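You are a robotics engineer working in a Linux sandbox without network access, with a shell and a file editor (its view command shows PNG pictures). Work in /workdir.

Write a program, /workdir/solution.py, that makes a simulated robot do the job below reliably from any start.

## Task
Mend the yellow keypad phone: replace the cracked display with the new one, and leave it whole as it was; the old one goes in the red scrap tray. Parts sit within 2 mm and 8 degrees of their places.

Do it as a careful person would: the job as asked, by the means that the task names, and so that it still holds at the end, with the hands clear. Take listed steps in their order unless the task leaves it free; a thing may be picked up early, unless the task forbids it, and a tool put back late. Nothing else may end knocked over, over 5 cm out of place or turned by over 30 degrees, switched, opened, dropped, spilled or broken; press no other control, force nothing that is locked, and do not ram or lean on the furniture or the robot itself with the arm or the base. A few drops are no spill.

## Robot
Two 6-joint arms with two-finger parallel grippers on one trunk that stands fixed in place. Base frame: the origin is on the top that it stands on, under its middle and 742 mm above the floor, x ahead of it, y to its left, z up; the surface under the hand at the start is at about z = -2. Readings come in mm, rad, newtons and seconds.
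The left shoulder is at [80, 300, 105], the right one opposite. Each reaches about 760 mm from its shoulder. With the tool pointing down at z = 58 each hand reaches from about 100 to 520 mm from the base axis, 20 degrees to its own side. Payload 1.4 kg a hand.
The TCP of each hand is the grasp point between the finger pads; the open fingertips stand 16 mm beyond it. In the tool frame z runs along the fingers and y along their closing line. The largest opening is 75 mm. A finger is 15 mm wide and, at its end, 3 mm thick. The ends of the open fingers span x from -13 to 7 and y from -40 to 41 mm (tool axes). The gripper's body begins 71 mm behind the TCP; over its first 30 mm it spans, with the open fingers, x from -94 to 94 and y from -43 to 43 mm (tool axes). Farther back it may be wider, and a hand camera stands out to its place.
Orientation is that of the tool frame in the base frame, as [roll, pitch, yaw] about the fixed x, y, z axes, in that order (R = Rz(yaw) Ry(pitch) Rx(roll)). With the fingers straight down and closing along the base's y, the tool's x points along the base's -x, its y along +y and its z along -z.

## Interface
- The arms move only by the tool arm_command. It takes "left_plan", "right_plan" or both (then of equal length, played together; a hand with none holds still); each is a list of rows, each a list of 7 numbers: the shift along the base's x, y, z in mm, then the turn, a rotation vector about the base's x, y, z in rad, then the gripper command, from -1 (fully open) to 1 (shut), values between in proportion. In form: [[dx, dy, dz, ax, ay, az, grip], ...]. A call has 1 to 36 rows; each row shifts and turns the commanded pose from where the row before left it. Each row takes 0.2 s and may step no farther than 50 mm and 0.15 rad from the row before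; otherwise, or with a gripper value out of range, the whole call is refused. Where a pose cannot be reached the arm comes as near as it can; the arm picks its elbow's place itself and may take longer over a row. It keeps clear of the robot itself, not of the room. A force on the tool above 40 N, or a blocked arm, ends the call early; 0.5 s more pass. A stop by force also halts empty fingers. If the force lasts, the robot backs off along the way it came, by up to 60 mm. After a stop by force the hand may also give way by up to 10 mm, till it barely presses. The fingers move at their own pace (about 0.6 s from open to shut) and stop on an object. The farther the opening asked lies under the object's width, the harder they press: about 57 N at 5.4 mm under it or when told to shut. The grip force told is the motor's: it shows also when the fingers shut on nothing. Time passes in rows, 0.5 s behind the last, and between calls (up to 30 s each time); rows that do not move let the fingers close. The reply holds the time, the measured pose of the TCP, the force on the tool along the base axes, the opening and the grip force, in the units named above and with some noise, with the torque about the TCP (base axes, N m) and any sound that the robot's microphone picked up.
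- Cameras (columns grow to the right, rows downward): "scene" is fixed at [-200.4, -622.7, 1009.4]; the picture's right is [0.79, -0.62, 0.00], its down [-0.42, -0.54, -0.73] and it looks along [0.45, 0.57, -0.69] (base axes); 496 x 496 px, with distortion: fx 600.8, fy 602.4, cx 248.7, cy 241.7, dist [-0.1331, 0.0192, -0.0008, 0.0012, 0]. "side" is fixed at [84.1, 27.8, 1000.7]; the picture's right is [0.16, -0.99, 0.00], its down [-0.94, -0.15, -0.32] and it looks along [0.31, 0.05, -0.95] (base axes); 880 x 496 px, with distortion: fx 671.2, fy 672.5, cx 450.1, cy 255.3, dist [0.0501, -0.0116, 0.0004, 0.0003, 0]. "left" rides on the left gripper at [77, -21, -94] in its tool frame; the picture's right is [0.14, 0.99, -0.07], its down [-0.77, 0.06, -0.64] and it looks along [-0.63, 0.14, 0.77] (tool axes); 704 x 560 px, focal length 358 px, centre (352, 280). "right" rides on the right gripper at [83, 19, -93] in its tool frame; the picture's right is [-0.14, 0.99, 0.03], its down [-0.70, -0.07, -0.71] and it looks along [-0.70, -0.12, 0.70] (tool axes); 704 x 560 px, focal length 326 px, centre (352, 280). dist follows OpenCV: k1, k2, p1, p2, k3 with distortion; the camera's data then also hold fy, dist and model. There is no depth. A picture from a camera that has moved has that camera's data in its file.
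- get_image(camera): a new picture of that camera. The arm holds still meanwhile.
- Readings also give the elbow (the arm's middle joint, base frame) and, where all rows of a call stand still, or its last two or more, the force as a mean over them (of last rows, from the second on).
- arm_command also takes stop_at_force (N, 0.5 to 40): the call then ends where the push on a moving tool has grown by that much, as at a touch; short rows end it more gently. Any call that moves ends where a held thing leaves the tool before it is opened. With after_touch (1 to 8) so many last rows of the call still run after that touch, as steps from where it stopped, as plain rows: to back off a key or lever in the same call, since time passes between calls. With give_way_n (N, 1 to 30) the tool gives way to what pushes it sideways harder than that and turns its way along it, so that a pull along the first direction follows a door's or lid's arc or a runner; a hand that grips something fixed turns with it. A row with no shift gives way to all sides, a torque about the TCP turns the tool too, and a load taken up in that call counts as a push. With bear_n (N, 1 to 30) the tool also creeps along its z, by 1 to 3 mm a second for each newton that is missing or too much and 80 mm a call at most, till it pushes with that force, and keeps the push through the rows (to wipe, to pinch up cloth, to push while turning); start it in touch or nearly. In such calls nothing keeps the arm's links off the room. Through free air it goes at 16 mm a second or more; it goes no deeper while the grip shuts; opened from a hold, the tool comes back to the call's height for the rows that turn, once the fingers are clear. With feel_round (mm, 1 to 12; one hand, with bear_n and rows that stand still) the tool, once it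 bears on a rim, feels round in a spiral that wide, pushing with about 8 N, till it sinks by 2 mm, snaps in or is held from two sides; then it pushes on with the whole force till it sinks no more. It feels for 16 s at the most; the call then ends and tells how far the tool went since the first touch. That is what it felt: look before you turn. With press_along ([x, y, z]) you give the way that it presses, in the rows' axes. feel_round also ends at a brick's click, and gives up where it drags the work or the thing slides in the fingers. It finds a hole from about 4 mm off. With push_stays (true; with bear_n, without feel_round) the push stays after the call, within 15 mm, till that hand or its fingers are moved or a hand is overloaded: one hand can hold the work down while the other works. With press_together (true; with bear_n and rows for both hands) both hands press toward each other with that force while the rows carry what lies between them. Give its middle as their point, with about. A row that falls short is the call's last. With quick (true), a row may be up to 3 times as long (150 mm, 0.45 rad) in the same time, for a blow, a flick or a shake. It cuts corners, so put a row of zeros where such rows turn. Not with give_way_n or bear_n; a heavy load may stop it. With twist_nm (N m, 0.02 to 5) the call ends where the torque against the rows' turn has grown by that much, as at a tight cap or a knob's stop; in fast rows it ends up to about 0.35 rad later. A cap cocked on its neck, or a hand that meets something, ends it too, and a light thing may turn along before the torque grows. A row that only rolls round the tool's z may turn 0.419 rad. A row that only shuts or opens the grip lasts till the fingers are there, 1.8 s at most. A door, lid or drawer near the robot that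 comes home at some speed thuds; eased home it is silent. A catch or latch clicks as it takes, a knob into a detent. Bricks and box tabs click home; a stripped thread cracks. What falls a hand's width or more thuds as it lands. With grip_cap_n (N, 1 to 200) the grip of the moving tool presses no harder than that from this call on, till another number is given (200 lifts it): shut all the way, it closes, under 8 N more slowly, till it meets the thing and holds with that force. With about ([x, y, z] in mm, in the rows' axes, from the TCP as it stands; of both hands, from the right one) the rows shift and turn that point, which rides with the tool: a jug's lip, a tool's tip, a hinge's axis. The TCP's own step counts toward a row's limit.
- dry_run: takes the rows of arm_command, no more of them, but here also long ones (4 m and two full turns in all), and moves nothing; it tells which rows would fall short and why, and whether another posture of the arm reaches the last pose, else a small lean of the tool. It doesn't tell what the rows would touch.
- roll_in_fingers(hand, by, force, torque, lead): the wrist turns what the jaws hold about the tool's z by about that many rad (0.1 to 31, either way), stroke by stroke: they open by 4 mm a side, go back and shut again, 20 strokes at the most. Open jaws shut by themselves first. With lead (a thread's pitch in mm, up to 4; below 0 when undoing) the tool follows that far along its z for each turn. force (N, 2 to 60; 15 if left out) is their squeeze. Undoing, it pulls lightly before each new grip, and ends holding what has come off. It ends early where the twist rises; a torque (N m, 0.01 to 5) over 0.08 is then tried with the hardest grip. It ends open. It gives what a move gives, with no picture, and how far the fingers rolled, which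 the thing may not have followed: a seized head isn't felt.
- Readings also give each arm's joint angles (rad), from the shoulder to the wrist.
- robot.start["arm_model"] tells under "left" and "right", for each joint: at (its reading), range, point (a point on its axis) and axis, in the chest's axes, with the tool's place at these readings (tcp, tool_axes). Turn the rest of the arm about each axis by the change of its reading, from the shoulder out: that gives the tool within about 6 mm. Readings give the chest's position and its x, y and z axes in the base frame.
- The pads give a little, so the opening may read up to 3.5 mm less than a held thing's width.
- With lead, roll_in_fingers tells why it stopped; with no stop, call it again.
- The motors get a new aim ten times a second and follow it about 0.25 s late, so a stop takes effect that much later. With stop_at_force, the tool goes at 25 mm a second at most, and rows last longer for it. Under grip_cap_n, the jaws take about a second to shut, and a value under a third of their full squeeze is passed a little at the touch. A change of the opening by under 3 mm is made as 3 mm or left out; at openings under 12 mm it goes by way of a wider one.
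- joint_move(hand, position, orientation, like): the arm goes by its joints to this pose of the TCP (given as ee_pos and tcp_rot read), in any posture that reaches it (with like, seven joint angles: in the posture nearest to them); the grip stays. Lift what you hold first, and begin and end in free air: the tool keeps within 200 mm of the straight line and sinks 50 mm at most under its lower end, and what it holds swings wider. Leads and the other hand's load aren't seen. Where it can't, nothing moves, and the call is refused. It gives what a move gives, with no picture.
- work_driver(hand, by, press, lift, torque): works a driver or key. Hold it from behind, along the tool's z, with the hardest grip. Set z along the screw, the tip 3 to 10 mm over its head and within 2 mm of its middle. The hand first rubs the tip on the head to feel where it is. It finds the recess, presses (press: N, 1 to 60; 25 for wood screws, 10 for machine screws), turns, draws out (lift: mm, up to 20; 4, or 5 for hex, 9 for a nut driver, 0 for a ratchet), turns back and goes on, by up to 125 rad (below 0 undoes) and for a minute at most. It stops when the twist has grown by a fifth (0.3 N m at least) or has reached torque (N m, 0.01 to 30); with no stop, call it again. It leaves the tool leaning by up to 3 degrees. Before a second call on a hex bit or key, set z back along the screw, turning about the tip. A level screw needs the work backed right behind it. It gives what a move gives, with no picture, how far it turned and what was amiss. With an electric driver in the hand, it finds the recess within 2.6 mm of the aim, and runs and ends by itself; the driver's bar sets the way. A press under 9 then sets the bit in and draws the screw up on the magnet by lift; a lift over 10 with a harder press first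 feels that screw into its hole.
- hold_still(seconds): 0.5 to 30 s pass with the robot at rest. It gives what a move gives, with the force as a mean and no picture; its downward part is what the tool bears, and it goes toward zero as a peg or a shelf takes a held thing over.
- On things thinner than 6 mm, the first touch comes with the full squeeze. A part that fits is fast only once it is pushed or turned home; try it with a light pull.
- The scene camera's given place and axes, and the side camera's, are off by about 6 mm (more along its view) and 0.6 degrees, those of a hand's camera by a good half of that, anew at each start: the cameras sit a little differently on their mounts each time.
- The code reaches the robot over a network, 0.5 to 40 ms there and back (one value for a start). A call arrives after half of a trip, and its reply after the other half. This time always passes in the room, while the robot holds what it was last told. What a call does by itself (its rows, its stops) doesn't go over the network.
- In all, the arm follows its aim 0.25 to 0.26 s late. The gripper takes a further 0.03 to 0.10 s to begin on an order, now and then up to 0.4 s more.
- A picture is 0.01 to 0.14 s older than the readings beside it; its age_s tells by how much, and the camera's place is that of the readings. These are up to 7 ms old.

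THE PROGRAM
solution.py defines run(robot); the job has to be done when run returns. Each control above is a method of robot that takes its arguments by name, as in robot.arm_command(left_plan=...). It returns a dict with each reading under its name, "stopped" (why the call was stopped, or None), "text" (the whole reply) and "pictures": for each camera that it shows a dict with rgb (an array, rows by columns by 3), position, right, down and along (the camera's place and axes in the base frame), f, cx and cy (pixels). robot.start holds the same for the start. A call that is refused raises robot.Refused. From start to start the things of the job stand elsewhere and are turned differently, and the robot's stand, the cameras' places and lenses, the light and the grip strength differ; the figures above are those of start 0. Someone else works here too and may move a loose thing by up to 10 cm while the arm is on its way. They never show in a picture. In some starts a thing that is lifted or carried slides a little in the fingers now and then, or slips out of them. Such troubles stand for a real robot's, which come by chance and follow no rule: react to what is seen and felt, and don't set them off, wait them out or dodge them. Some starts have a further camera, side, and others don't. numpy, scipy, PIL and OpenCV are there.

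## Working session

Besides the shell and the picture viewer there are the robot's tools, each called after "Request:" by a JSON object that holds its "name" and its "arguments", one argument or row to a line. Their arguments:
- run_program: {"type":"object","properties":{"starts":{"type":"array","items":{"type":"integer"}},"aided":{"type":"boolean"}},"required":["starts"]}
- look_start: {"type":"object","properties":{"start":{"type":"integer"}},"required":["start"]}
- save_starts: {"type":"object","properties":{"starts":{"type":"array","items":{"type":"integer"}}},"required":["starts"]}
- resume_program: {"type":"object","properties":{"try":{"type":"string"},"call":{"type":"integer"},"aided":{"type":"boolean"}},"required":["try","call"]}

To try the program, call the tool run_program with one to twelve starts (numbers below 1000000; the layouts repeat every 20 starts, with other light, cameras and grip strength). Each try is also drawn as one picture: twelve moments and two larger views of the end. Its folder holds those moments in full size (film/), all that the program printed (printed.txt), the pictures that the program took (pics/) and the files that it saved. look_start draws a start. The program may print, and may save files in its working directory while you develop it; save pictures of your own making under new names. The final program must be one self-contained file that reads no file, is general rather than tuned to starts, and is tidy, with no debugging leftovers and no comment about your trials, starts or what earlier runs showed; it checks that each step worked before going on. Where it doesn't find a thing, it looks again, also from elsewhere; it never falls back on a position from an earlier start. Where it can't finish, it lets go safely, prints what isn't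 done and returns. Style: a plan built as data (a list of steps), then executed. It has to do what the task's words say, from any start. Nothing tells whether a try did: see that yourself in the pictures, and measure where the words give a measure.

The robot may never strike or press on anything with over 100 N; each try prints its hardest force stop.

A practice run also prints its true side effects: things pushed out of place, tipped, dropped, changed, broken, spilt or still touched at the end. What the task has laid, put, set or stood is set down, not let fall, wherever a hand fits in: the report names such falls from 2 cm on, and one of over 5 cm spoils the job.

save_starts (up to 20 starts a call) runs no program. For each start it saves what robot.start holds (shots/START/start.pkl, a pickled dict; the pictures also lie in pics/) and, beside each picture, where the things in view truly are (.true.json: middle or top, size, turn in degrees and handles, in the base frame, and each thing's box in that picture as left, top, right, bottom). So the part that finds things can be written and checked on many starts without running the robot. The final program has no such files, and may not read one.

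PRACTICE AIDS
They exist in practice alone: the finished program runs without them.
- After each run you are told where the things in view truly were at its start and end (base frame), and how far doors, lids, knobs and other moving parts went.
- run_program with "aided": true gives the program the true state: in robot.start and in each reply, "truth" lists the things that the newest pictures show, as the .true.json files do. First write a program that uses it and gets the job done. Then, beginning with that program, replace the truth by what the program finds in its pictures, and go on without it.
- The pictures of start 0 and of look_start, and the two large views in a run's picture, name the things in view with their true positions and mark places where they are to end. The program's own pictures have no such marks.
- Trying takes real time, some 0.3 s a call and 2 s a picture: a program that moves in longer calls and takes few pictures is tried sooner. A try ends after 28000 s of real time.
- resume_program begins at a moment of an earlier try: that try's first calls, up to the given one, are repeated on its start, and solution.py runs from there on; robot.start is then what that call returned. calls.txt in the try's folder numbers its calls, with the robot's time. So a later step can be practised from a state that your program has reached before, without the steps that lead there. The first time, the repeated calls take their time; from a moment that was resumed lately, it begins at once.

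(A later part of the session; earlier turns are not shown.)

View /workdir/tmp/m.png

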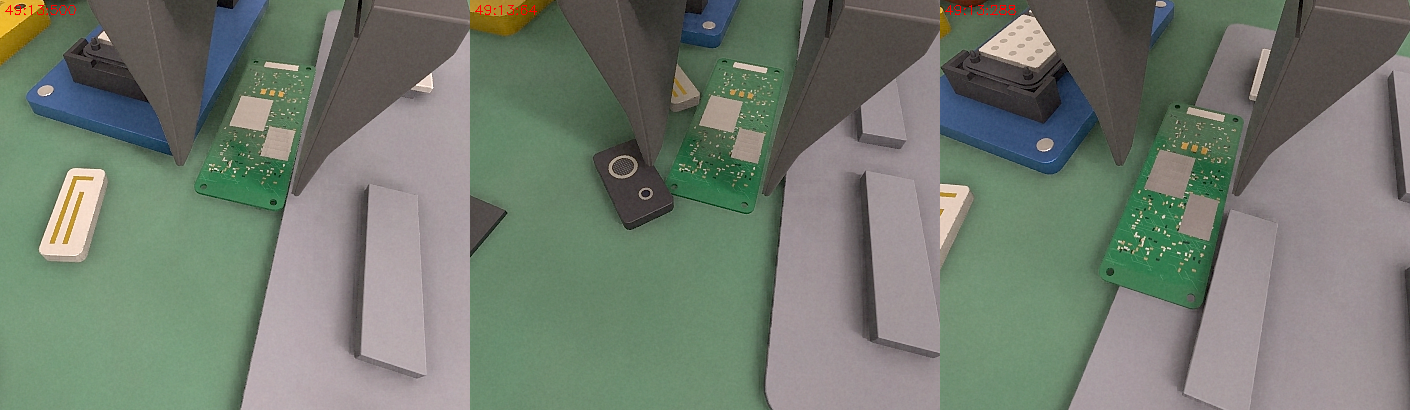

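```bash
cd /workdir && wc -l prog/*.py && cat prog/a_head.py prog/b_models.py
```

```text
  108 prog/a_head.py
  183 prog/b_models.py
  274 prog/c_vision.py
  162 prog/d_arm.py
  841 prog/e_work.py
   69 prog/z_debug.py
 1637 total
"""Replace the cracked display of the yellow keypad phone.

The left hand does the whole job under its own camera.  Things are found by
matching simple solid models to the picture, and since the arm's readings are
off by millimetres and degrees, every exact move is corrected by what is seen.

Lengths are in mm, angles in rad, forces in N.  A pose is a 4x4 matrix.  The
"hand" frame lies between the fingertips; it has the base's axes when the
fingers point straight down.
"""
from collections import namedtuple
from contextlib import suppress
from dataclasses import dataclass
from types import SimpleNamespace

import cv2
import numpy as np
from numpy.linalg import inv, norm
from scipy.spatial.transform import Rotation

# Each step is a method of Job and what it works on.  The battery stays in its cradle.
PLAN = [
    ("calibrate", "camera"),
    ("measure", "phone"),
    ("survey", "bench"),
    ("park", "cover"),
    ("park", "antenna"),
    ("park", "speaker"),
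    ("park", "cradle"),
    ("park", "board"),
    ("scrap", "cracked display"),
    ("lay_in", "new display"),
    ("mount", "board"),
    ("snap_on", "cradle"),
    ("snap_on", "speaker"),
    ("snap_on", "antenna"),
    ("snap_on", "cover"),
]
ATTEMPTS = 10


class Mishap(Exception):
    """A step did not work out; it may be tried again."""


# ---------------------------------------------------------------- poses

def pose(position=(0, 0, 0), turn=(0, 0, 0)):
    """Pose from a position and a rotation vector or matrix."""
    turn = np.asarray(turn, float)
    result = np.eye(4)
    result[:3, :3] = turn if turn.ndim == 2 else cv2.Rodrigues(turn)[0]
    result[:3, 3] = position
    return result


def pose_from_axes(position, axes):
    return pose(position, Rotation.from_matrix(np.transpose(axes)).as_matrix())


def apply(frame, points):
    return np.asarray(points, float) @ frame[:3, :3].T + frame[:3, 3]


def difference(to, origin):
    """Shift and rotation vector, in base axes, that lead from origin to `to`."""
    turn = Rotation.from_matrix(to[:3, :3] @ origin[:3, :3].T)
    return np.r_[to[:3, 3] - origin[:3, 3], turn.as_rotvec()]


def offset(frame, origin):
    """Shift and rotation vector of a frame in the axes of origin."""
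    return difference(inv(origin) @ frame, np.eye(4))


def shifted(frame, step):
    return pose(frame[:3, 3] + step[:3], (pose(turn=step[3:]) @ frame)[:3, :3])


def raised(frame, height):
    return pose((0, 0, height)) @ frame


def at_height(frame, z):
    return raised(frame, z - frame[2, 3])


def heading(frame):
    return np.arctan2(frame[1, 0], frame[0, 0])


def levelled(frame):
    return pose(frame[:3, 3], (0, 0, heading(frame)))


def reversed_ends(frame):
    return frame @ pose(turn=(0, 0, np.pi))


def tilt(frame):
    return np.arccos(min(frame[2, 2], 1))


def distance(a, b):
    """Distance between two frames, seen from above."""
    return norm(a[:2, 3] - b[:2, 3])


# ---------------------------------------------------------------- models

# Only the differences between these colours are used, so a cast does no harm.
COLOURS = {
    "ground": (98, 127, 116), "blue": (30, 58, 115), "steel": (150, 155, 155),
    "black": (36, 38, 40), "slate": (62, 64, 70), "grey": (140, 145, 142),
    "white": (185, 190, 188), "yellow": (180, 140, 25), "gold": (135, 110, 50),
    "orange": (160, 95, 30), "red": (138, 40, 30), "green": (45, 135, 80),
    "board": (30, 100, 60), "battery": (30, 75, 145), "finger": (40, 46, 45),
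    "rib": (108, 140, 128), "half shade": (90, 117, 107), "shade": (78, 102, 93),
}

# A convex solid.  Its outline counts by `weight`; higher layers hide lower ones.
Solid = namedtuple("Solid", "corners colour weight layer moves", defaults=(1, 0, False))


def prism(outline, z0, z1):
    return np.array([(x, y, z) for z in (z0, z1) for x, y in outline], float)


def slab(x0, x1, half_width, z0, z1, radius=0.0, y=0.0):
    """Box with rounded upright edges."""
    side = half_width - radius
    centres = [(x1 - radius, side), (x0 + radius, side),
               (x0 + radius, -side), (x1 - radius, -side)]
    arc = np.linspace(0, np.pi / 2, 6 if radius else 1)
    return prism([(cx + radius * np.cos(a), y + cy + radius * np.sin(a))
                  for k, (cx, cy) in enumerate(centres) for a in arc + k * np.pi / 2], z0, z1)


def disc(x, y, radius, z, thickness=0.0):
    return slab(x - radius, x + radius, radius, z - thickness, z, radius, y)


def layer(number, *solids):
    return [Solid(*solid)._replace(layer=number) for solid in solids]


# The phone's parts as they sit in the jig, at nominal size: the origin is on the
# table under the phone's middle, and x points to the jig's arrow.
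JIG = layer(
    0,
    (slab(-79.9, 79.4, 45.3, 0, 10.05, 5.8), "blue"),
    *[(disc(x, y, 3.9, 10.85, 0.8), "steel", 2) for x in (-71, 71.1) for y in (-36.55, 36.55)],
    (prism([(61, 11), (61, -11), (79, 0)], 10, 20), "yellow", 0),
    (slab(43.2, 59.4, 27.8, 10.05, 27.6), "black", 0.5),
    (slab(-50, 50, 20, 10.05, 27.6), "black", 0),
    (slab(-59.4, -43.2, 27.8, 10.05, 27.6), "black"))
FRONT = layer(
    1,
    (slab(-55, 55, 23.5, 23.6, 26, 8), "black", 0),
    (slab(-43, -5, 18, 28.8, 29.6, 1.5), "white"),
    *[(disc(-37.9 + 7 * i, y, 2, 29.6), "grey", 0.3) for i in range(5) for y in (-11, 0, 11)])
DISPLAY = layer(
    2,
    (slab(-1.05, 42.75, 17.05, 26.35, 30.15, 1), "white"),
    (slab(34.5, 42.75, 10, 30.15, 30.15), "orange"))
GREEN_DOT = layer(2, (disc(18.5, 0, 5.8, 30.15), "green"))
RED_CROSS = layer(2, *[
    (prism([(5.5, 10.1 * s), (7.2, 12 * s), (31.9, -10.1 * s), (30.2, -12 * s)], 30.15, 30.15),
     "red") for s in (1, -1)])
BOARD = layer(
    3,
    (slab(-51.5, 51.5, 20.5, 30.4, 31.55, 4.3), "board"),
    (slab(44.2, 49.5, 10, 31.55, 31.55), "white", 2),
    (slab(-8, 16, 9, 31.55, 31.55, y=7), "grey", 2),
    (slab(-24, -4, 6.5, 31.55, 31.55, y=-11), "grey", 2))
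CRADLE = layer(
    5,
    (slab(-33.3, 27.2, 20.5, 31.55, 32.7), "black", 0.5),
    *[(slab(x0, x1, 20.1, 32.7, 35.5), "black", 0) for x0, x1 in ((-32.5, -20), (13.5, 26.4))],
    (slab(-29.4, 23.4, 16.95, 33.3, 38.1, 1), "battery"),
    *[(slab(17.8, 22.1, 1.5, 38.1, 38.1, y=y), "gold") for y in (-5, 0, 5)])
SPEAKER = layer(
    4,
    (slab(28, 51.2, 20.35, 32.3, 37.85, 3), "black"),
    (disc(38.95, 7, 6.6, 37.85), "steel"),
    (disc(38.95, 7, 4.9, 37.85), "slate"),
    (disc(41.95, -11, 3.1, 37.85), "steel"),
    (disc(41.95, -11, 1.7, 37.85), "black"))
ANTENNA = layer(
    6,
    (slab(-51.6, -34.55, 20.5, 31.55, 37.7, 3.1), "white"),
    (slab(-48, -46, 16, 37.8, 37.8), "gold"),
    (slab(-48, -39, 1, 37.8, 37.8, y=15), "gold"),
    (slab(-43, -41, 12, 37.8, 37.8, y=-4), "gold"))
COVER = layer(
    7,
    (slab(-55, 55, 23.57, 25.6, 39.8, 8), "yellow"),
    (disc(42.15, -10.95, 3.25, 39.8), "black"))

# The tray and a rib of the parts mat, each about the middle of the face that bears things.
TRAY = layer(0, (slab(-49, 49, 52, -4, 17, 9), "red"))
RIB = layer(
    0,
    (slab(-35, 35, 15, 0, 0, 5), "half shade"),
    (slab(-32, 32, 12, 0, 0, 3), "shade"),
    (slab(-29, 29, 8.8, 0, 0), "rib"))
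RIB_ON_MAT = layer(0, RIB[-1], (slab(-54, 200, 42, -11, -8), "rib"))
MAT_ROUND_RIB = np.array([250, 36])     # how far the mat may extend along and across a rib

# One finger in the hand frame, with its inner face at y = 0, and the gripper above it.
FINGER = np.array([
    (-5.6, 0, 0), (-5.9, 2.7, -0.1), (5.7, 0, 0.2), (12.7, 0, 8.8), (19.1, 0.1, 16.1),
    (-5.9, 0.5, 27.8), (-6, 7.55, 27.3), (-6, 23.7, 65.8), (-6, 3, 72.8), (56.7, 2.65, 58.2)])
FINGER_ROOT = np.vstack([FINGER[7:] - (0, 0, 5), slab(-15, 61, 20, 78, 82, y=17)])
GRIPPER_BODY = slab(-21, 81, 60, 78, 101)


def hand_model(opening):
    pieces = ((FINGER[:7], 1), (FINGER[4:], 1), (FINGER_ROOT, 0))
    fingers = [((corners + (0, opening / 2, 0)) * (1, side, 1), "finger", weight)
               for side in (-1, 1) for corners, weight in pieces]
    return layer(99, *fingers, (GRIPPER_BODY, "finger", 0))


def placed(solids, frame, moves=False):
    return [s._replace(corners=apply(frame, s.corners), moves=moves) for s in solids]


@dataclass(eq=False)
class Thing:
    """Something on the bench.  Its pose is that of the model's point `origin`."""
    name: str
    model: list
    origin: tuple = (0, 0, 0)
    rests_at: float = 0.0       # usual height of the origin above the table
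    handle: tuple = (0, 0, 0)   # where the fingertips go in a good grip
    leeway: float = 0.0         # by how much that height may be missed
    squeeze: float = 0.0
    snaps: bool = False         # whether a catch holds it in its seat
    rocking: float = 0.0        # how much it is rocked while it is pulled out of that catch
    entry: float = 0.0          # height above its seat at which it is clear of it
    rib_places: tuple = (0,)    # where along a rib it may be laid
    seated: bool = False
    fallen: bool = False
    misses: int = 0             # grips that have failed since it was last lifted
    tried: tuple = ()           # places to which it was to be dragged since then
    load: tuple = ()            # parts that have come along with it
    scale: float = 1.0
    pose: np.ndarray = None

    @property
    def solids(self):
        """The model about its origin; a loose part hides all that are seated."""
        return [s._replace(corners=(s.corners - self.origin) * self.scale,
                           layer=s.layer * (1 if self.seated else 8))
                for thing in (self, *self.load) for s in thing.model]

    @property
    def grip(self):
        return pose(np.multiply(self.handle, self.scale))

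    @property
    def is_thin(self):
        return self.extent[2] < 2

    @property
    def extent(self):
        """Half length, half width and height."""
        return (np.vstack([s.corners for s in self.model]).max(axis=0) - self.origin) * self.scale


def phone_parts():
    """Rocking frees the small parts early, but on the cover it works the phone out of the jig."""
    display = dict(origin=(20.85, 0, 26.35), handle=(0, 0, 1.7), leeway=0.8, squeeze=18, entry=4)
    caught = dict(squeeze=45, snaps=True, seated=True)
    module = dict(handle=(0, 0, 2.4), leeway=2, rocking=1, entry=6, rib_places=(-16, 16), **caught)
    return [
        Thing("cover", COVER, (0, 0, 25.6), handle=(0, 0, 5.5), leeway=3, entry=16,
              rib_places=(-14,), **caught),
        Thing("antenna", ANTENNA, (-43.1, 0, 31.55), **module),
        Thing("speaker", SPEAKER, (39.6, 0, 31.9), **module),
        Thing("cradle", CRADLE, (-3, 0, 31.55), handle=(21.5, 0, 1.4), leeway=1.2, rocking=0.7,
              entry=6, **caught),
        Thing("board", BOARD, (0, 0, 30.4), handle=(-2, 0, -1.6), leeway=1.2, squeeze=22, entry=7,
              seated=True),
        Thing("front", FRONT, seated=True),
        Thing("cracked display", DISPLAY + RED_CROSS, seated=True, **display),
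        Thing("new display", DISPLAY + GREEN_DOT, rests_at=11, **display),
    ]
```

```bash
cd /workdir && cat prog/d_arm.py
```

```text
# ---------------------------------------------------------------- arm

HAND_IN_TOOL = pose((1.4, 0, 15.8), np.diag([-1.0, 1.0, -1.0]))
FULL_OPENING = 75.0
STIFFNESS = np.array([80, 80, 80, 10, 10, 10]) * 1e3    # of the joints, N mm per rad
LEAST_BEND, STEADY_BEND = 0.5, 0.85     # of the elbow; a straighter one is not exact
SWAY = np.array([1, 1, -1, 1, 1, 1])    # neighbouring joints sway against each other


class Arm:
    """The left arm, in terms of hand poses as its motors read them.

    The joints are soft and stick.  On long moves their aims therefore run ahead by
    what friction takes, and on exact ones they sway by just enough to break loose.
    """

    def __init__(self, robot):
        self.robot = robot
        model = robot.start["arm_model"]["left"]
        chest = np.array(robot.start["chest position"])
        self.used = [i for i, (low, high) in enumerate(model["range"]) if high > low]
        self.zero = np.array(model["at"])[self.used]
        self.limits = np.array(model["range"])[self.used].T
        self.pivots = np.array(model["point"])[self.used] + chest
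        self.axes = [axis / norm(axis) for axis in np.array(model["axis"])[self.used]]
        self.rest = pose_from_axes(model["tcp"] + chest, model["tool_axes"]) @ HAND_IN_TOOL
        self.base = pose(self.pivots[0])
        self.sounds = ""
        self.sag = np.zeros(6)
        self.width = FULL_OPENING
        self.read(robot.start)
        self.goal = self.commanded = self.pose

    def read(self, reply):
        turn = Rotation.from_euler("xyz", reply["left_tcp_rot"]).as_matrix()
        self.pose = pose(reply["left_ee_pos"], turn) @ HAND_IN_TOOL
        self.joints = np.array(reply["left_joint angles"])[self.used]
        self.opening = reply["left_opening"]
        self.sounds += str(reply.get("heard", ""))

    def forward(self, joints):
        """Hand pose and Jacobian at these joint angles."""
        frame, axes, pivots = np.eye(4), [], []
        for axis, pivot, angle in zip(self.axes, self.pivots, joints - self.zero):
            axes.append(frame[:3, :3] @ axis)
            pivots.append(apply(frame, pivot))
            frame = frame @ pose(pivot, axis * angle) @ pose(-pivot)
        frame = frame @ self.rest
        return frame, np.c_[np.cross(axes, frame[:3, 3] - pivots), axes].T

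    def inverse(self, goal, joints=None):
        joints = self.joints if joints is None else joints
        for _ in range(40):
            frame, jacobian = self.forward(joints)
            step = np.linalg.lstsq(jacobian, difference(goal, frame), rcond=None)[0]
            if np.abs(step).max() < 1e-5:
                return joints
            joints = joints + step * min(1, 0.25 / np.abs(step).max())
            joints[2] = max(joints[2], self.limits[0, 2])
        raise Mishap("a place is out of reach")

    def reaches(self, goal, bend=LEAST_BEND):
        """Whether the pose leaves play in every joint and keeps the elbow bent."""
        try:
            joints = self.inverse(goal)
        except Mishap:
            return False
        return joints[2] > bend and np.all(np.abs(joints - self.limits.mean(axis=0))
                                           < np.ptp(self.limits, axis=0) / 2 - 0.06)

    def leaned(self, goal, bend=LEAST_BEND):
        """The pose with the fingers pointed outward by as little as it takes to reach it."""
        for share in np.linspace(0, 1, 21):
            frame = goal @ pose(turn=(0, -0.6 * share, 0))
            if self.reaches(frame, bend + (LEAST_BEND - bend) * share ** 2):
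                return frame
        raise Mishap("a place is out of reach")

    def bearing(self, frame):
        return np.arctan2(*(frame - self.base)[1::-1, 3])

    def friction(self, frame):
        """How far each joint's aim must lead before the joint moves."""
        shoulder = np.clip(4 + 0.09 * distance(frame, self.base), 19, 43)
        return np.array([15, shoulder, 23, 28, 25, 20]) / 1000

    def give(self):
        """Joint offsets that make the hand pull upward by 1 N, and their height in mm."""
        upward = self.forward(self.joints)[1][2]
        return upward / STIFFNESS, upward @ (upward / STIFFNESS)

    def path(self, goal, pace):
        """Poses and joint angles on an arc round the base, from the last goal to this one."""
        start, whole = self.goal, difference(goal, self.goal)
        count = int(max(norm(whole[:3]), 250 * norm(whole[3:])) / pace) + 1
        polar = [(distance(f, self.base), self.bearing(f)) for f in (start, goal)]
        joints, way = self.joints, []
        for i, (radius, angle) in enumerate(np.linspace(*polar, count + 1)):
            frame = shifted(start, whole * i / count)
            frame[:2, 3] = self.base[:2, 3] + radius * np.array([np.cos(angle), np.sin(angle)])
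            joints = self.inverse(frame, joints)
            way.append((frame, joints))
        self.goal = goal
        return way

    def play(self, aims, **options):
        rows, to_tool = [], inv(HAND_IN_TOOL)
        for aim in aims:
            aim = np.clip(aim + self.sag, self.limits[0] + 0.025, self.limits[1] - 0.025)
            frame = self.forward(aim)[0]
            step = difference(frame @ to_tool, self.commanded @ to_tool)
            count = int(max(norm(step[:3]) / 49, norm(step[3:]) / 0.148)) + 1
            rows += [[*map(float, step / count), self.grip_value()]] * count
            self.commanded = frame
        for first in range(0, len(rows), 36):
            self.send(rows[first:first + 36], **options)

    def send(self, rows, **options):
        reply = self.robot.arm_command(left_plan=rows, **options)
        self.read(reply)
        if reply["stopped"]:
            self.goal = self.commanded = self.pose
            raise Mishap(f"the arm stopped ({reply['stopped']})")

    def grip_value(self):
        return float(1 - 2 * self.width / FULL_OPENING)

    def grip(self, width, squeeze=200):
        self.width = min(width, FULL_OPENING)
        self.send([[0, 0, 0, 0, 0, 0, self.grip_value()]], grip_cap_n=squeeze)

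    def travel(self, goal, pace=14):
        way = self.path(goal, pace)
        aims = [joints + 0.85 * self.friction(frame) * np.tanh((joints - before) / 5e-4)
                for (_, before), (frame, joints) in zip(way, way[1:])]
        self.play(aims + [aims[-1], aims[-1], way[-1][1]])

    def ease(self, goal, swing=(1.0, 1.0), strokes=2, pull=0.0, pace=2.5):
        """Creep to a pose, swaying, and sway on there; pull is an upward force to end with."""
        aims = [joints for _, joints in self.path(goal, pace)[1:]]
        swings = np.r_[np.ones(len(aims)), np.linspace(*swing, strokes)]
        swings *= (-1) ** np.arange(len(swings), 0, -1)
        aims = np.array(aims + [aims[-1]] * strokes) + pull * self.give()[0]
        swayed = aims + np.outer(swings, SWAY * self.friction(goal))
        self.play([*np.repeat(swayed, 2, axis=0), aims[-1]])

    def tug(self, start, force, swing):
        """Pull upward on something that keeps the hand at the pose `start`."""
        aim = self.inverse(start) + force * self.give()[0]
        strokes = (-swing, -swing, swing, swing, 0) if swing else (0, 0)
        self.play(aim + np.outer(strokes, SWAY * self.friction(start)))

    def settle(self, goal, tolerance=1.5):
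        """Come to rest at a pose in free air, and learn how the joints sag there."""
        for gain in (0.6, 0.4, *[0.25] * 6):
            self.ease(goal, swing=(1.15, 0.8), strokes=6)
            miss = self.inverse(goal) - self.inverse(self.pose)
            self.sag = np.clip(self.sag + gain * miss, -0.03, 0.03)
            if np.all(np.abs(offset(self.pose, goal)[:3]) < tolerance):
                return
```

```bash
cd /workdir && sed -n 1,420p prog/e_work.py
```

```text
# ---------------------------------------------------------------- seeing

# Places in the jig's frame from where the bench round it is overlooked.
OUTLOOKS = [(10, 130), (-70, 110), (-150, 40), (-150, -130), (-70, -130), (10, -120)]
ALL_ROUND = np.radians(np.arange(-180, 180, 10))


class Bench:
    """What is known about the things on the bench and the hand's true place among them."""

    def __init__(self, robot):
        self.robot = robot
        self.arm = Arm(robot)
        picture = self.picture()
        camera = pose_from_axes(picture["position"],
                                [picture[axis] for axis in ("right", "down", "along")])
        self.mounting = inv(self.arm.pose) @ camera     # the camera in the hand frame
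        self.bias = np.zeros(6)                         # of the arm's readings
        self.parts = {part.name: part for part in phone_parts()}
        self.jig = Thing("jig", JIG, pose=pose())
        self.tray = Thing("scrap tray", TRAY, rests_at=4)
        self.ribs = []
        self.table = None
        self.held = None
        self.hold = None                                # the held part in the hand frame
        self.latched = True                             # the phone in its jig

    def bias_axes(self, frame):
        """The readings' tilt turns with the arm's base, their roll lies along the fingers."""
        return np.c_[pose(turn=(0, 0, self.arm.bearing(frame)))[:3, :2], frame[:3, 2]]

    def error(self, reading):
        return np.r_[self.bias[:3], self.bias_axes(reading) @ self.bias[3:]]

    @property
    def hand(self):
        return shifted(self.arm.pose, self.error(self.arm.pose))

    def reading(self, hand):
        """What the arm reads when the hand truly has this pose."""
        return shifted(hand, -self.error(shifted(hand, -self.error(hand))))

    def learn_hand(self, hand):
        error = difference(hand, self.arm.pose)
        self.bias = np.r_[error[:3], np.linalg.solve(self.bias_axes(self.arm.pose), error[3:])]

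    def rescale(self, factor):
        """Correct the size of the phone, and with it the distance from which it is seen."""
        for thing in [self.jig, *self.parts.values()]:
            thing.scale *= factor
        sight_line = (self.hand @ self.mounting - self.jig.pose)[:3, 3]
        self.learn_hand(pose((factor - 1) * sight_line) @ self.hand)

    def seat(self, part):
        return self.jig.pose @ pose(np.multiply(part.origin, part.scale))

    def where(self, thing):
        if thing is self.held:
            return self.hand @ self.hold
        return self.seat(thing) if thing.seated else thing.pose

    def is_near_seat(self, part, within):
        return distance(self.where(part), self.seat(part)) < within

    def phone(self):
        return [self.jig] + [part for part in self.parts.values() if part.seated]

    def solids(self, things, moves=False):
        return [solid for thing in things if thing
                for solid in placed(thing.solids, self.where(thing), moves)]

    def screens(self):
        """What travels with the camera and hides a part of its view."""
        return placed(hand_model(self.arm.opening), self.hand) + self.solids([self.held])

    def known(self):
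        return [thing for thing in (self.jig, self.tray, *self.parts.values())
                if self.where(thing) is not None]

    def backdrop(self, *without):
        """Everything that may be in a picture, but for some things."""
        others = [thing for thing in self.known() if thing not in without]
        return self.solids(others) + placed(hand_model(self.arm.opening), self.hand)

    def ground(self, points, *without):
        """Height of the table, or of what is known to stand on it, at some points."""
        heights = np.full(points.shape[:-1], self.jig.pose[2, 3])
        for thing in {*self.known(), *self.ribs} - {*without}:
            frame = self.where(thing)
            local = apply(inv(frame), points)[..., :2]
            for solid in thing.solids:
                low, high = solid.corners.min(axis=0), solid.corners.max(axis=0)
                over = ((low[:2] < local) & (local < high[:2])).all(axis=-1)
                heights[over] = np.maximum(heights[over], frame[2, 3] + high[2])
        return heights

    def picture(self):
        return self.robot.get_image(camera="left")["pictures"]["left"]

    def look(self):
        return View(self.picture(), self.hand @ self.mounting)

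    def sights(self, view, things):
        return [(view, self.backdrop(*things) + self.solids(things, moves=True))]

    def sight_jig(self, view, things):
        """Correct the hand's pose by where the jig and what it holds appear."""
        hand, sights = self.hand, self.sights(view, things)
        for reach, needed in ((24, 0.75), (70, 0.55)):
            moved, share = fit(sights, hand, (6, 6, 6, 0.015, 0.015, 0.02), reach)
            if share > needed:
                self.learn_hand(hand @ inv(moved) @ hand)
                view.camera = self.hand @ self.mounting
                return
        raise Mishap("the jig was not recognised")

    def track(self, view, part):
        """Correct the pose of a held or loose part; tells whether it was seen."""
        guess = self.where(part)
        laid = {} if part.fallen else dict(rise=0.1 if self.is_near_seat(part, 5) else 8, margin=0.07)
        for reach, needed in ((16, 0.8), (60, 0.62)):
            if part is self.held:
                found, share = fit(self.sights(view, [part]), guess,
                                   (2, 0.4, 1.5, 0.01, 0.05, 0.01), reach)
            else:
                found, share = fit_lying(view, part.solids, self.backdrop(part), guess, reach,
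                                         **laid)
            if share > needed:
                if part is self.held:
                    self.hold = inv(self.hand) @ found
                part.pose = found
                return True
        return False

    def look_closely(self, part):
        """Take a picture; near the jig, or round a fallen part, correct the hand's pose by it."""
        view = self.look()
        if distance(self.hand, self.jig.pose) < 65 and not (part and part.fallen):
            self.sight_jig(view, self.phone())
        elif distance(self.hand, self.jig.pose) < 150 and part and part.fallen:
            with suppress(Mishap):
                self.sight_jig(view, self.phone())
        return view

    def see(self, part=None):
        """Bring the hand's pose and that of the part up to date."""
        view = self.look_closely(part)
        if part and not part.seated and not self.track(view, part):
            raise Mishap(f"the {part.name} is not where it was")

    def in_sight(self, view, height):
        """Middle of what a view shows at some height above the table, turned like the jig."""
        camera = view.camera[:3, 3]
        ray = apply(self.hand, (-15, 0, 0)) - camera
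        point = camera + ray * (self.jig.pose[2, 3] + height - camera[2]) / ray[2]
        return pose(point, self.jig.pose[:3, :3])

    def recognise(self, view, solids, backdrop, heights):
        """Pose and share of outline found of the best match for the solids anywhere in view."""
        results = [(None, 0.0)]
        for height in heights:
            near = self.in_sight(view, height)
            for score, guess in likely_places(view, solids, near, 170, ALL_ROUND, self.screens()):
                for guess in (guess, reversed_ends(guess)) if score > 0.3 else ():
                    found, share = fit_lying(view, solids, backdrop, guess, 40)
                    if tilt(found) < 0.7 and abs(found[2, 3] - near[2, 3]) < 40:
                        results.append((found, share))
        return max(results, key=lambda result: result[1])

    def spot(self, view, thing):
        """Search a whole picture for the tray or a loose part; gives a score if it is found."""
        if thing is self.tray:
            turns = np.radians(np.arange(-45, 45, 9))
            places = likely_places(view, thing.solids, self.in_sight(view, thing.rests_at), 170,
                                   turns, self.screens() + self.solids(self.phone()), 1, cell=4)
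            score, found = places[0] if places else (0.0, None)
        else:
            found, score = self.recognise(view, thing.solids, self.backdrop(thing),
                                          (2, 14, 30) if thing.fallen else (6,))
        if score < (0.55 if thing is self.tray else 0.68):
            return 0.0
        thing.pose = found
        return score

    def spot_ribs(self, view, near, radius):
        """Scores and poses of the parts mat's ribs round a place."""
        screens = self.screens() + self.solids(self.known())
        turns = np.radians(np.arange(-30, 31, 3))
        places = likely_places(view, RIB, near, radius, turns, screens, count=6, cell=1.2)
        return [place for place in places if place[0] > 0.48]


# ---------------------------------------------------------------- handling

CLOSE = np.array([1.6, 1.6, 2.5, 0.035, 0.035, 0.03])
EXACT = np.array([1.0, 1.0, 1.8, 0.02, 0.02, 0.012])
AMPLE_ROOM = 9      # for a fingertip beside a part


class Handler(Bench):
    """Taking, carrying, pressing and setting down."""

    def phone_top(self):
        height = max(solid.corners[:, 2].max() for solid in self.solids(self.phone()))
        return at_height(self.jig.pose, height)

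    def clear_height(self):
        """Height of the hand at which it passes over the phone; loads are carried low."""
        top = max(self.phone_top()[2, 3], self.jig.pose[2, 3] + 34 * self.jig.scale)
        if not self.held:
            return top + 16
        lowest = min(solid.corners[:, 2].min() for solid in self.solids([self.held]))
        return top + 7 + max(0, self.hand[2, 3] - lowest)

    def is_roomy(self, hand):
        """Whether the hand and its camera keep away from the robot's own body."""
        camera = hand @ self.mounting
        return (distance(camera, self.arm.base) > 105 and distance(camera, pose()) > 60
                and distance(hand, self.arm.base) > 150)

    def travel(self, goal):
        self.arm.travel(self.arm.leaned(self.reading(goal)))

    def go(self, goal):
        """Move to a pose, keeping above whatever lies between."""
        if distance(self.hand, goal) > 12:
            height = self.clear_height()
            for corner in (self.hand, goal):
                if corner[2, 3] < height - 2:
                    self.travel(at_height(corner, height))
        self.travel(goal)

    def rise(self, height):
        self.arm.ease(self.arm.leaned(raised(self.arm.pose, height)), pace=4)

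    def outlook(self, frame):
        """A place near this one from where to look round."""
        radius = distance(frame, self.arm.base)
        outward = np.r_[(frame - self.arm.base)[:2, 3] / radius, 0]
        frame = pose(outward * (np.clip(radius, 195, 370) - radius)) @ frame
        while not self.is_roomy(frame) or frame[0, 3] < 130:
            frame = pose((10, 0, 0)) @ frame
        return at_height(frame, self.clear_height() if self.held else self.jig.pose[2, 3] + 95)

    def search(self, thing):
        """Look for a thing from round its last place, and then all over the bench."""
        frames = [self.jig.pose @ pose((x, y, 0)) for x, y in OUTLOOKS]
        if thing.pose is not None:
            last = pose(thing.pose[:3, 3], self.jig.pose[:3, :3])
            frames[:0] = [last @ pose((x, y, 0))
                          for x, y in ((-50, 0), (-60, 60), (-60, -60), (-120, 0))]
        for frame in frames:
            self.go(self.outlook(frame))
            if self.spot(self.look(), thing):
                return
        raise Mishap(f"the {thing.name} was not found")

    def approach(self, thing):
        """Come to stand over the tray or a loose part, wherever it has got to."""
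        if thing.pose is None:
            self.search(thing)
        for _ in range(4):
            expected = thing.pose
            short = np.clip(distance(expected, self.arm.base) - 420, 0, 40)
            self.go(at_height(levelled(expected) @ pose((-short, 0, 0)), self.clear_height()))
            view = self.look_closely(thing)
            if not (thing is not self.tray and self.track(view, thing) or self.spot(view, thing)):
                self.search(thing)
            elif distance(thing.pose, expected) < 15:
                return
        raise Mishap(f"the {thing.name} does not stay in sight")

    def align(self, goal, part, tolerance):
        """Bring the hand to goal(), which changes with what is seen; tells whether it got there."""
        for _ in range(6):
            self.arm.settle(self.reading(goal()), 0.8 * tolerance[:3])
            self.see(part)
            if np.all(np.abs(offset(self.hand, goal())) < tolerance):
                return True
        return False

    def feel_down(self, goal, farthest):
        """Go down past a pose until something bears the hand; tells whether it rests there."""
        goal = self.reading(goal)
        for depth in np.arange(3.5, farthest + 1, 3.5):
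            self.arm.ease(raised(goal, -depth), swing=(1.1, 1.0), strokes=4, pace=1.6)
            if self.arm.pose[2, 3] > goal[2, 3] - depth + 2.5:
                self.arm.ease(at_height(goal, self.arm.pose[2, 3] - 1), swing=(1.0, 0.8))
                return True
        return False

    def lower(self, goal):
        if not self.feel_down(goal, 17.5):
            raise Mishap("nothing was felt under the hand")

    def bed_down(self, part):
        """Close lightly on a part while the fingertips are pressed onto what it lies on."""
        if offset(self.hand, part.pose)[2] > max(part.extent[2], 3.5):
            raise Mishap(f"something keeps the fingers from the {part.name}")
        rest = at_height(self.arm.goal, self.arm.pose[2, 3])
        self.arm.ease(rest, pull=-11, strokes=4)
        self.arm.grip(0, 9)
        if self.feels(part) and part.is_thin:
            self.arm.ease(rest, pull=-23, strokes=4)

    def press(self):
        """Push down harder and harder; tells whether a catch was heard to snap."""
        rest = self.arm.goal
        for force in range(8, 33, 4):
            if "snap" in self.arm.sounds:
                break
            self.arm.ease(rest, pull=-force)
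        self.arm.ease(at_height(rest, self.arm.pose[2, 3]))
        return "snap" in self.arm.sounds

    def span(self, part):
        """Opening at which the fingers pass a part; round a display they stay over the deck."""
        tight = part.fallen or "display" in part.name and self.is_near_seat(part, 10)
        return 2 * part.extent[1] + (6 if tight else 12)

    def feels(self, part):
        return -3 < self.arm.opening - 2 * part.extent[1] < 1.3

    def holds_well(self, part, slack=1.0):
        """Whether the part sits in the fingers so that it can be put into its seat."""
        x, _, z, *turn = offset(inv(self.hold), part.grip)
        return max(abs(x) / 5, abs(z) / part.leeway, norm(turn) / 0.15) < slack

    def finger_room(self, part, shifts):
        """Places along a fallen part, and the room for a fingertip on either side of each,
        if the part were moved by each of the shifts."""
        reach = max(part.extent[0] - 8, 0)
        places = np.r_[part.grip[0, 3], np.linspace(-reach, reach, 11)]
        place, side, gap, along = np.meshgrid(places, (-1, 1), np.arange(1, 16, 1.5), (-7, 0, 7, 13),
                                              indexing="ij")
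        tips = np.stack([place + along, side * (part.extent[1] + gap), (along - 7).clip(0)], axis=-1)
        tips = apply(part.pose, tips) + np.reshape(shifts, (-1, 1, 1, 1, 1, 3))
        free = self.ground(tips, part) < tips[..., :1, :, 2] + max(part.handle[2], 1.5)
        return places, 1.5 * np.cumprod(free.all(axis=-1), axis=-1).sum(axis=-1)

    def best_place(self, part):
        """Where to put the hand over a fallen part, and the room for the fingertips there."""
        places, (sides,) = self.finger_room(part, (0, 0, 0))
        sides = sides.clip(0, AMPLE_ROOM + 3)
        best = np.argmax(sides.min(axis=1) + 0.3 * sides.max(axis=1)
                         - 0.05 * np.abs(places - places[0]))
        aside = np.clip(0.25 * (sides[best, 1] - sides[best, 0]), -1.2, 1.2)
        return (places[best], aside), sides[best].min()

    def best_shift(self, part):
        """An untried step, not uphill, toward a place with room for the fingers, and that room."""
        xs, ys = (0, 8, 16, 24, 32, 48, 64, 80, 100), (0, 3, 6, 10, 16, 24, 36)
        shifts = np.array([(x, y, 0) for x in np.union1d(xs, np.negative(xs))
                           for y in np.union1d(ys, np.negative(ys)) if x or y])
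        shifts = shifts @ levelled(part.pose)[:3, :3].T
        movable = [other for other in self.parts.values() if other.snaps and not other.seated]
        body = apply(part.pose, grid(0, 1, 0.25).reshape(-1, 3) * (part.extent - 2))
        bottom = np.maximum(body[:, 2] + 1, self.ground(body, part))
        way = body + np.multiply.outer((0.25, 0.5, 0.75, 1), shifts)[:, :, None]
        climb = (self.ground(way, part, *movable) - bottom).max(axis=(0, 2)).clip(0, 2)
        sides = self.finger_room(part, shifts)[1]
        room = sides.min(axis=2).max(axis=1).clip(0, AMPLE_ROOM + 3)
        lengths = norm(shifts, axis=1)
        steps = shifts * np.minimum(1, 0.8 * part.extent[0] / lengths)[:, None]
        cost = 6 * climb + 0.05 * lengths - room - 0.5 * sides.mean(axis=(1, 2))
        cost += [0.05 * self.strain(pose(shift) @ part.pose) for shift in shifts]
        cost += sum(3 * (norm(part.pose[:3, 3] + steps - old, axis=1) < 10) for old in part.tried)
        return steps[cost.argmin()], room[cost.argmin()]

    def make_room(self, part):
        """Drag a fallen part away from what hinders the fingers; their tips slide half the way."""
        for count in range(4):
            shift, room = self.best_shift(part)
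            if self.best_place(part)[1] >= np.clip(room, 4, AMPLE_ROOM) and (count or not part.misses):
                return
            part.tried += (part.pose[:3, 3] + shift,)
            self.touch(levelled(part.pose @ pose((0, 0, part.extent[2]))))
            self.arm.ease(pose(2 * shift) @ raised(self.arm.goal, -5), strokes=4)
            part.pose = pose(shift) @ part.pose
            self.recover()
            self.arm.grip(self.span(part))
            self.approach(part)

    def grip_for(self, part):
        """The hand's pose in the part's frame, and whether it can be taken up exactly.

        Where it cannot, or need not be, the fingers simply go as deep as they get.
        """
        def leaned(grip, frame, bend):
            above = self.reading(raised(frame @ grip, 14))
            return grip @ inv(above) @ self.arm.leaned(above, bend)

        fine = leaned(part.grip, self.seat(part), LEAST_BEND)
        if part.fallen:
            fine[:2, 3] = self.best_place(part)[0]
        steady = not part.fallen and not self.is_near_seat(part, 30)
        grip = leaned(fine, self.where(part), STEADY_BEND if steady else LEAST_BEND)
        if tilt(grip) > tilt(fine) + 0.07:
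            return at_height(grip, -2.5), False
        if part.name == "cracked display" or (
                part.fallen and (part.is_thin or tilt(part.pose) > 0.1 or part.misses > 1)):
            return at_height(grip, -1.6), False
        return grip, True

    def take(self, part):
        """Get a part into the fingers and clear of what it lay on."""
        if self.held is not part:
            self.grasp(part)
            self.lift(part)
        if self.may_be_caught(part, within=30):
            self.require_parted(part)
        self.see(part)

    def may_be_caught(self, part, within=5):
        return part.snaps and not part.load and self.is_near_seat(part, within)

    def grasp(self, part):
        self.arm.grip(self.span(part))
        if not part.seated:
            self.approach(part)
```

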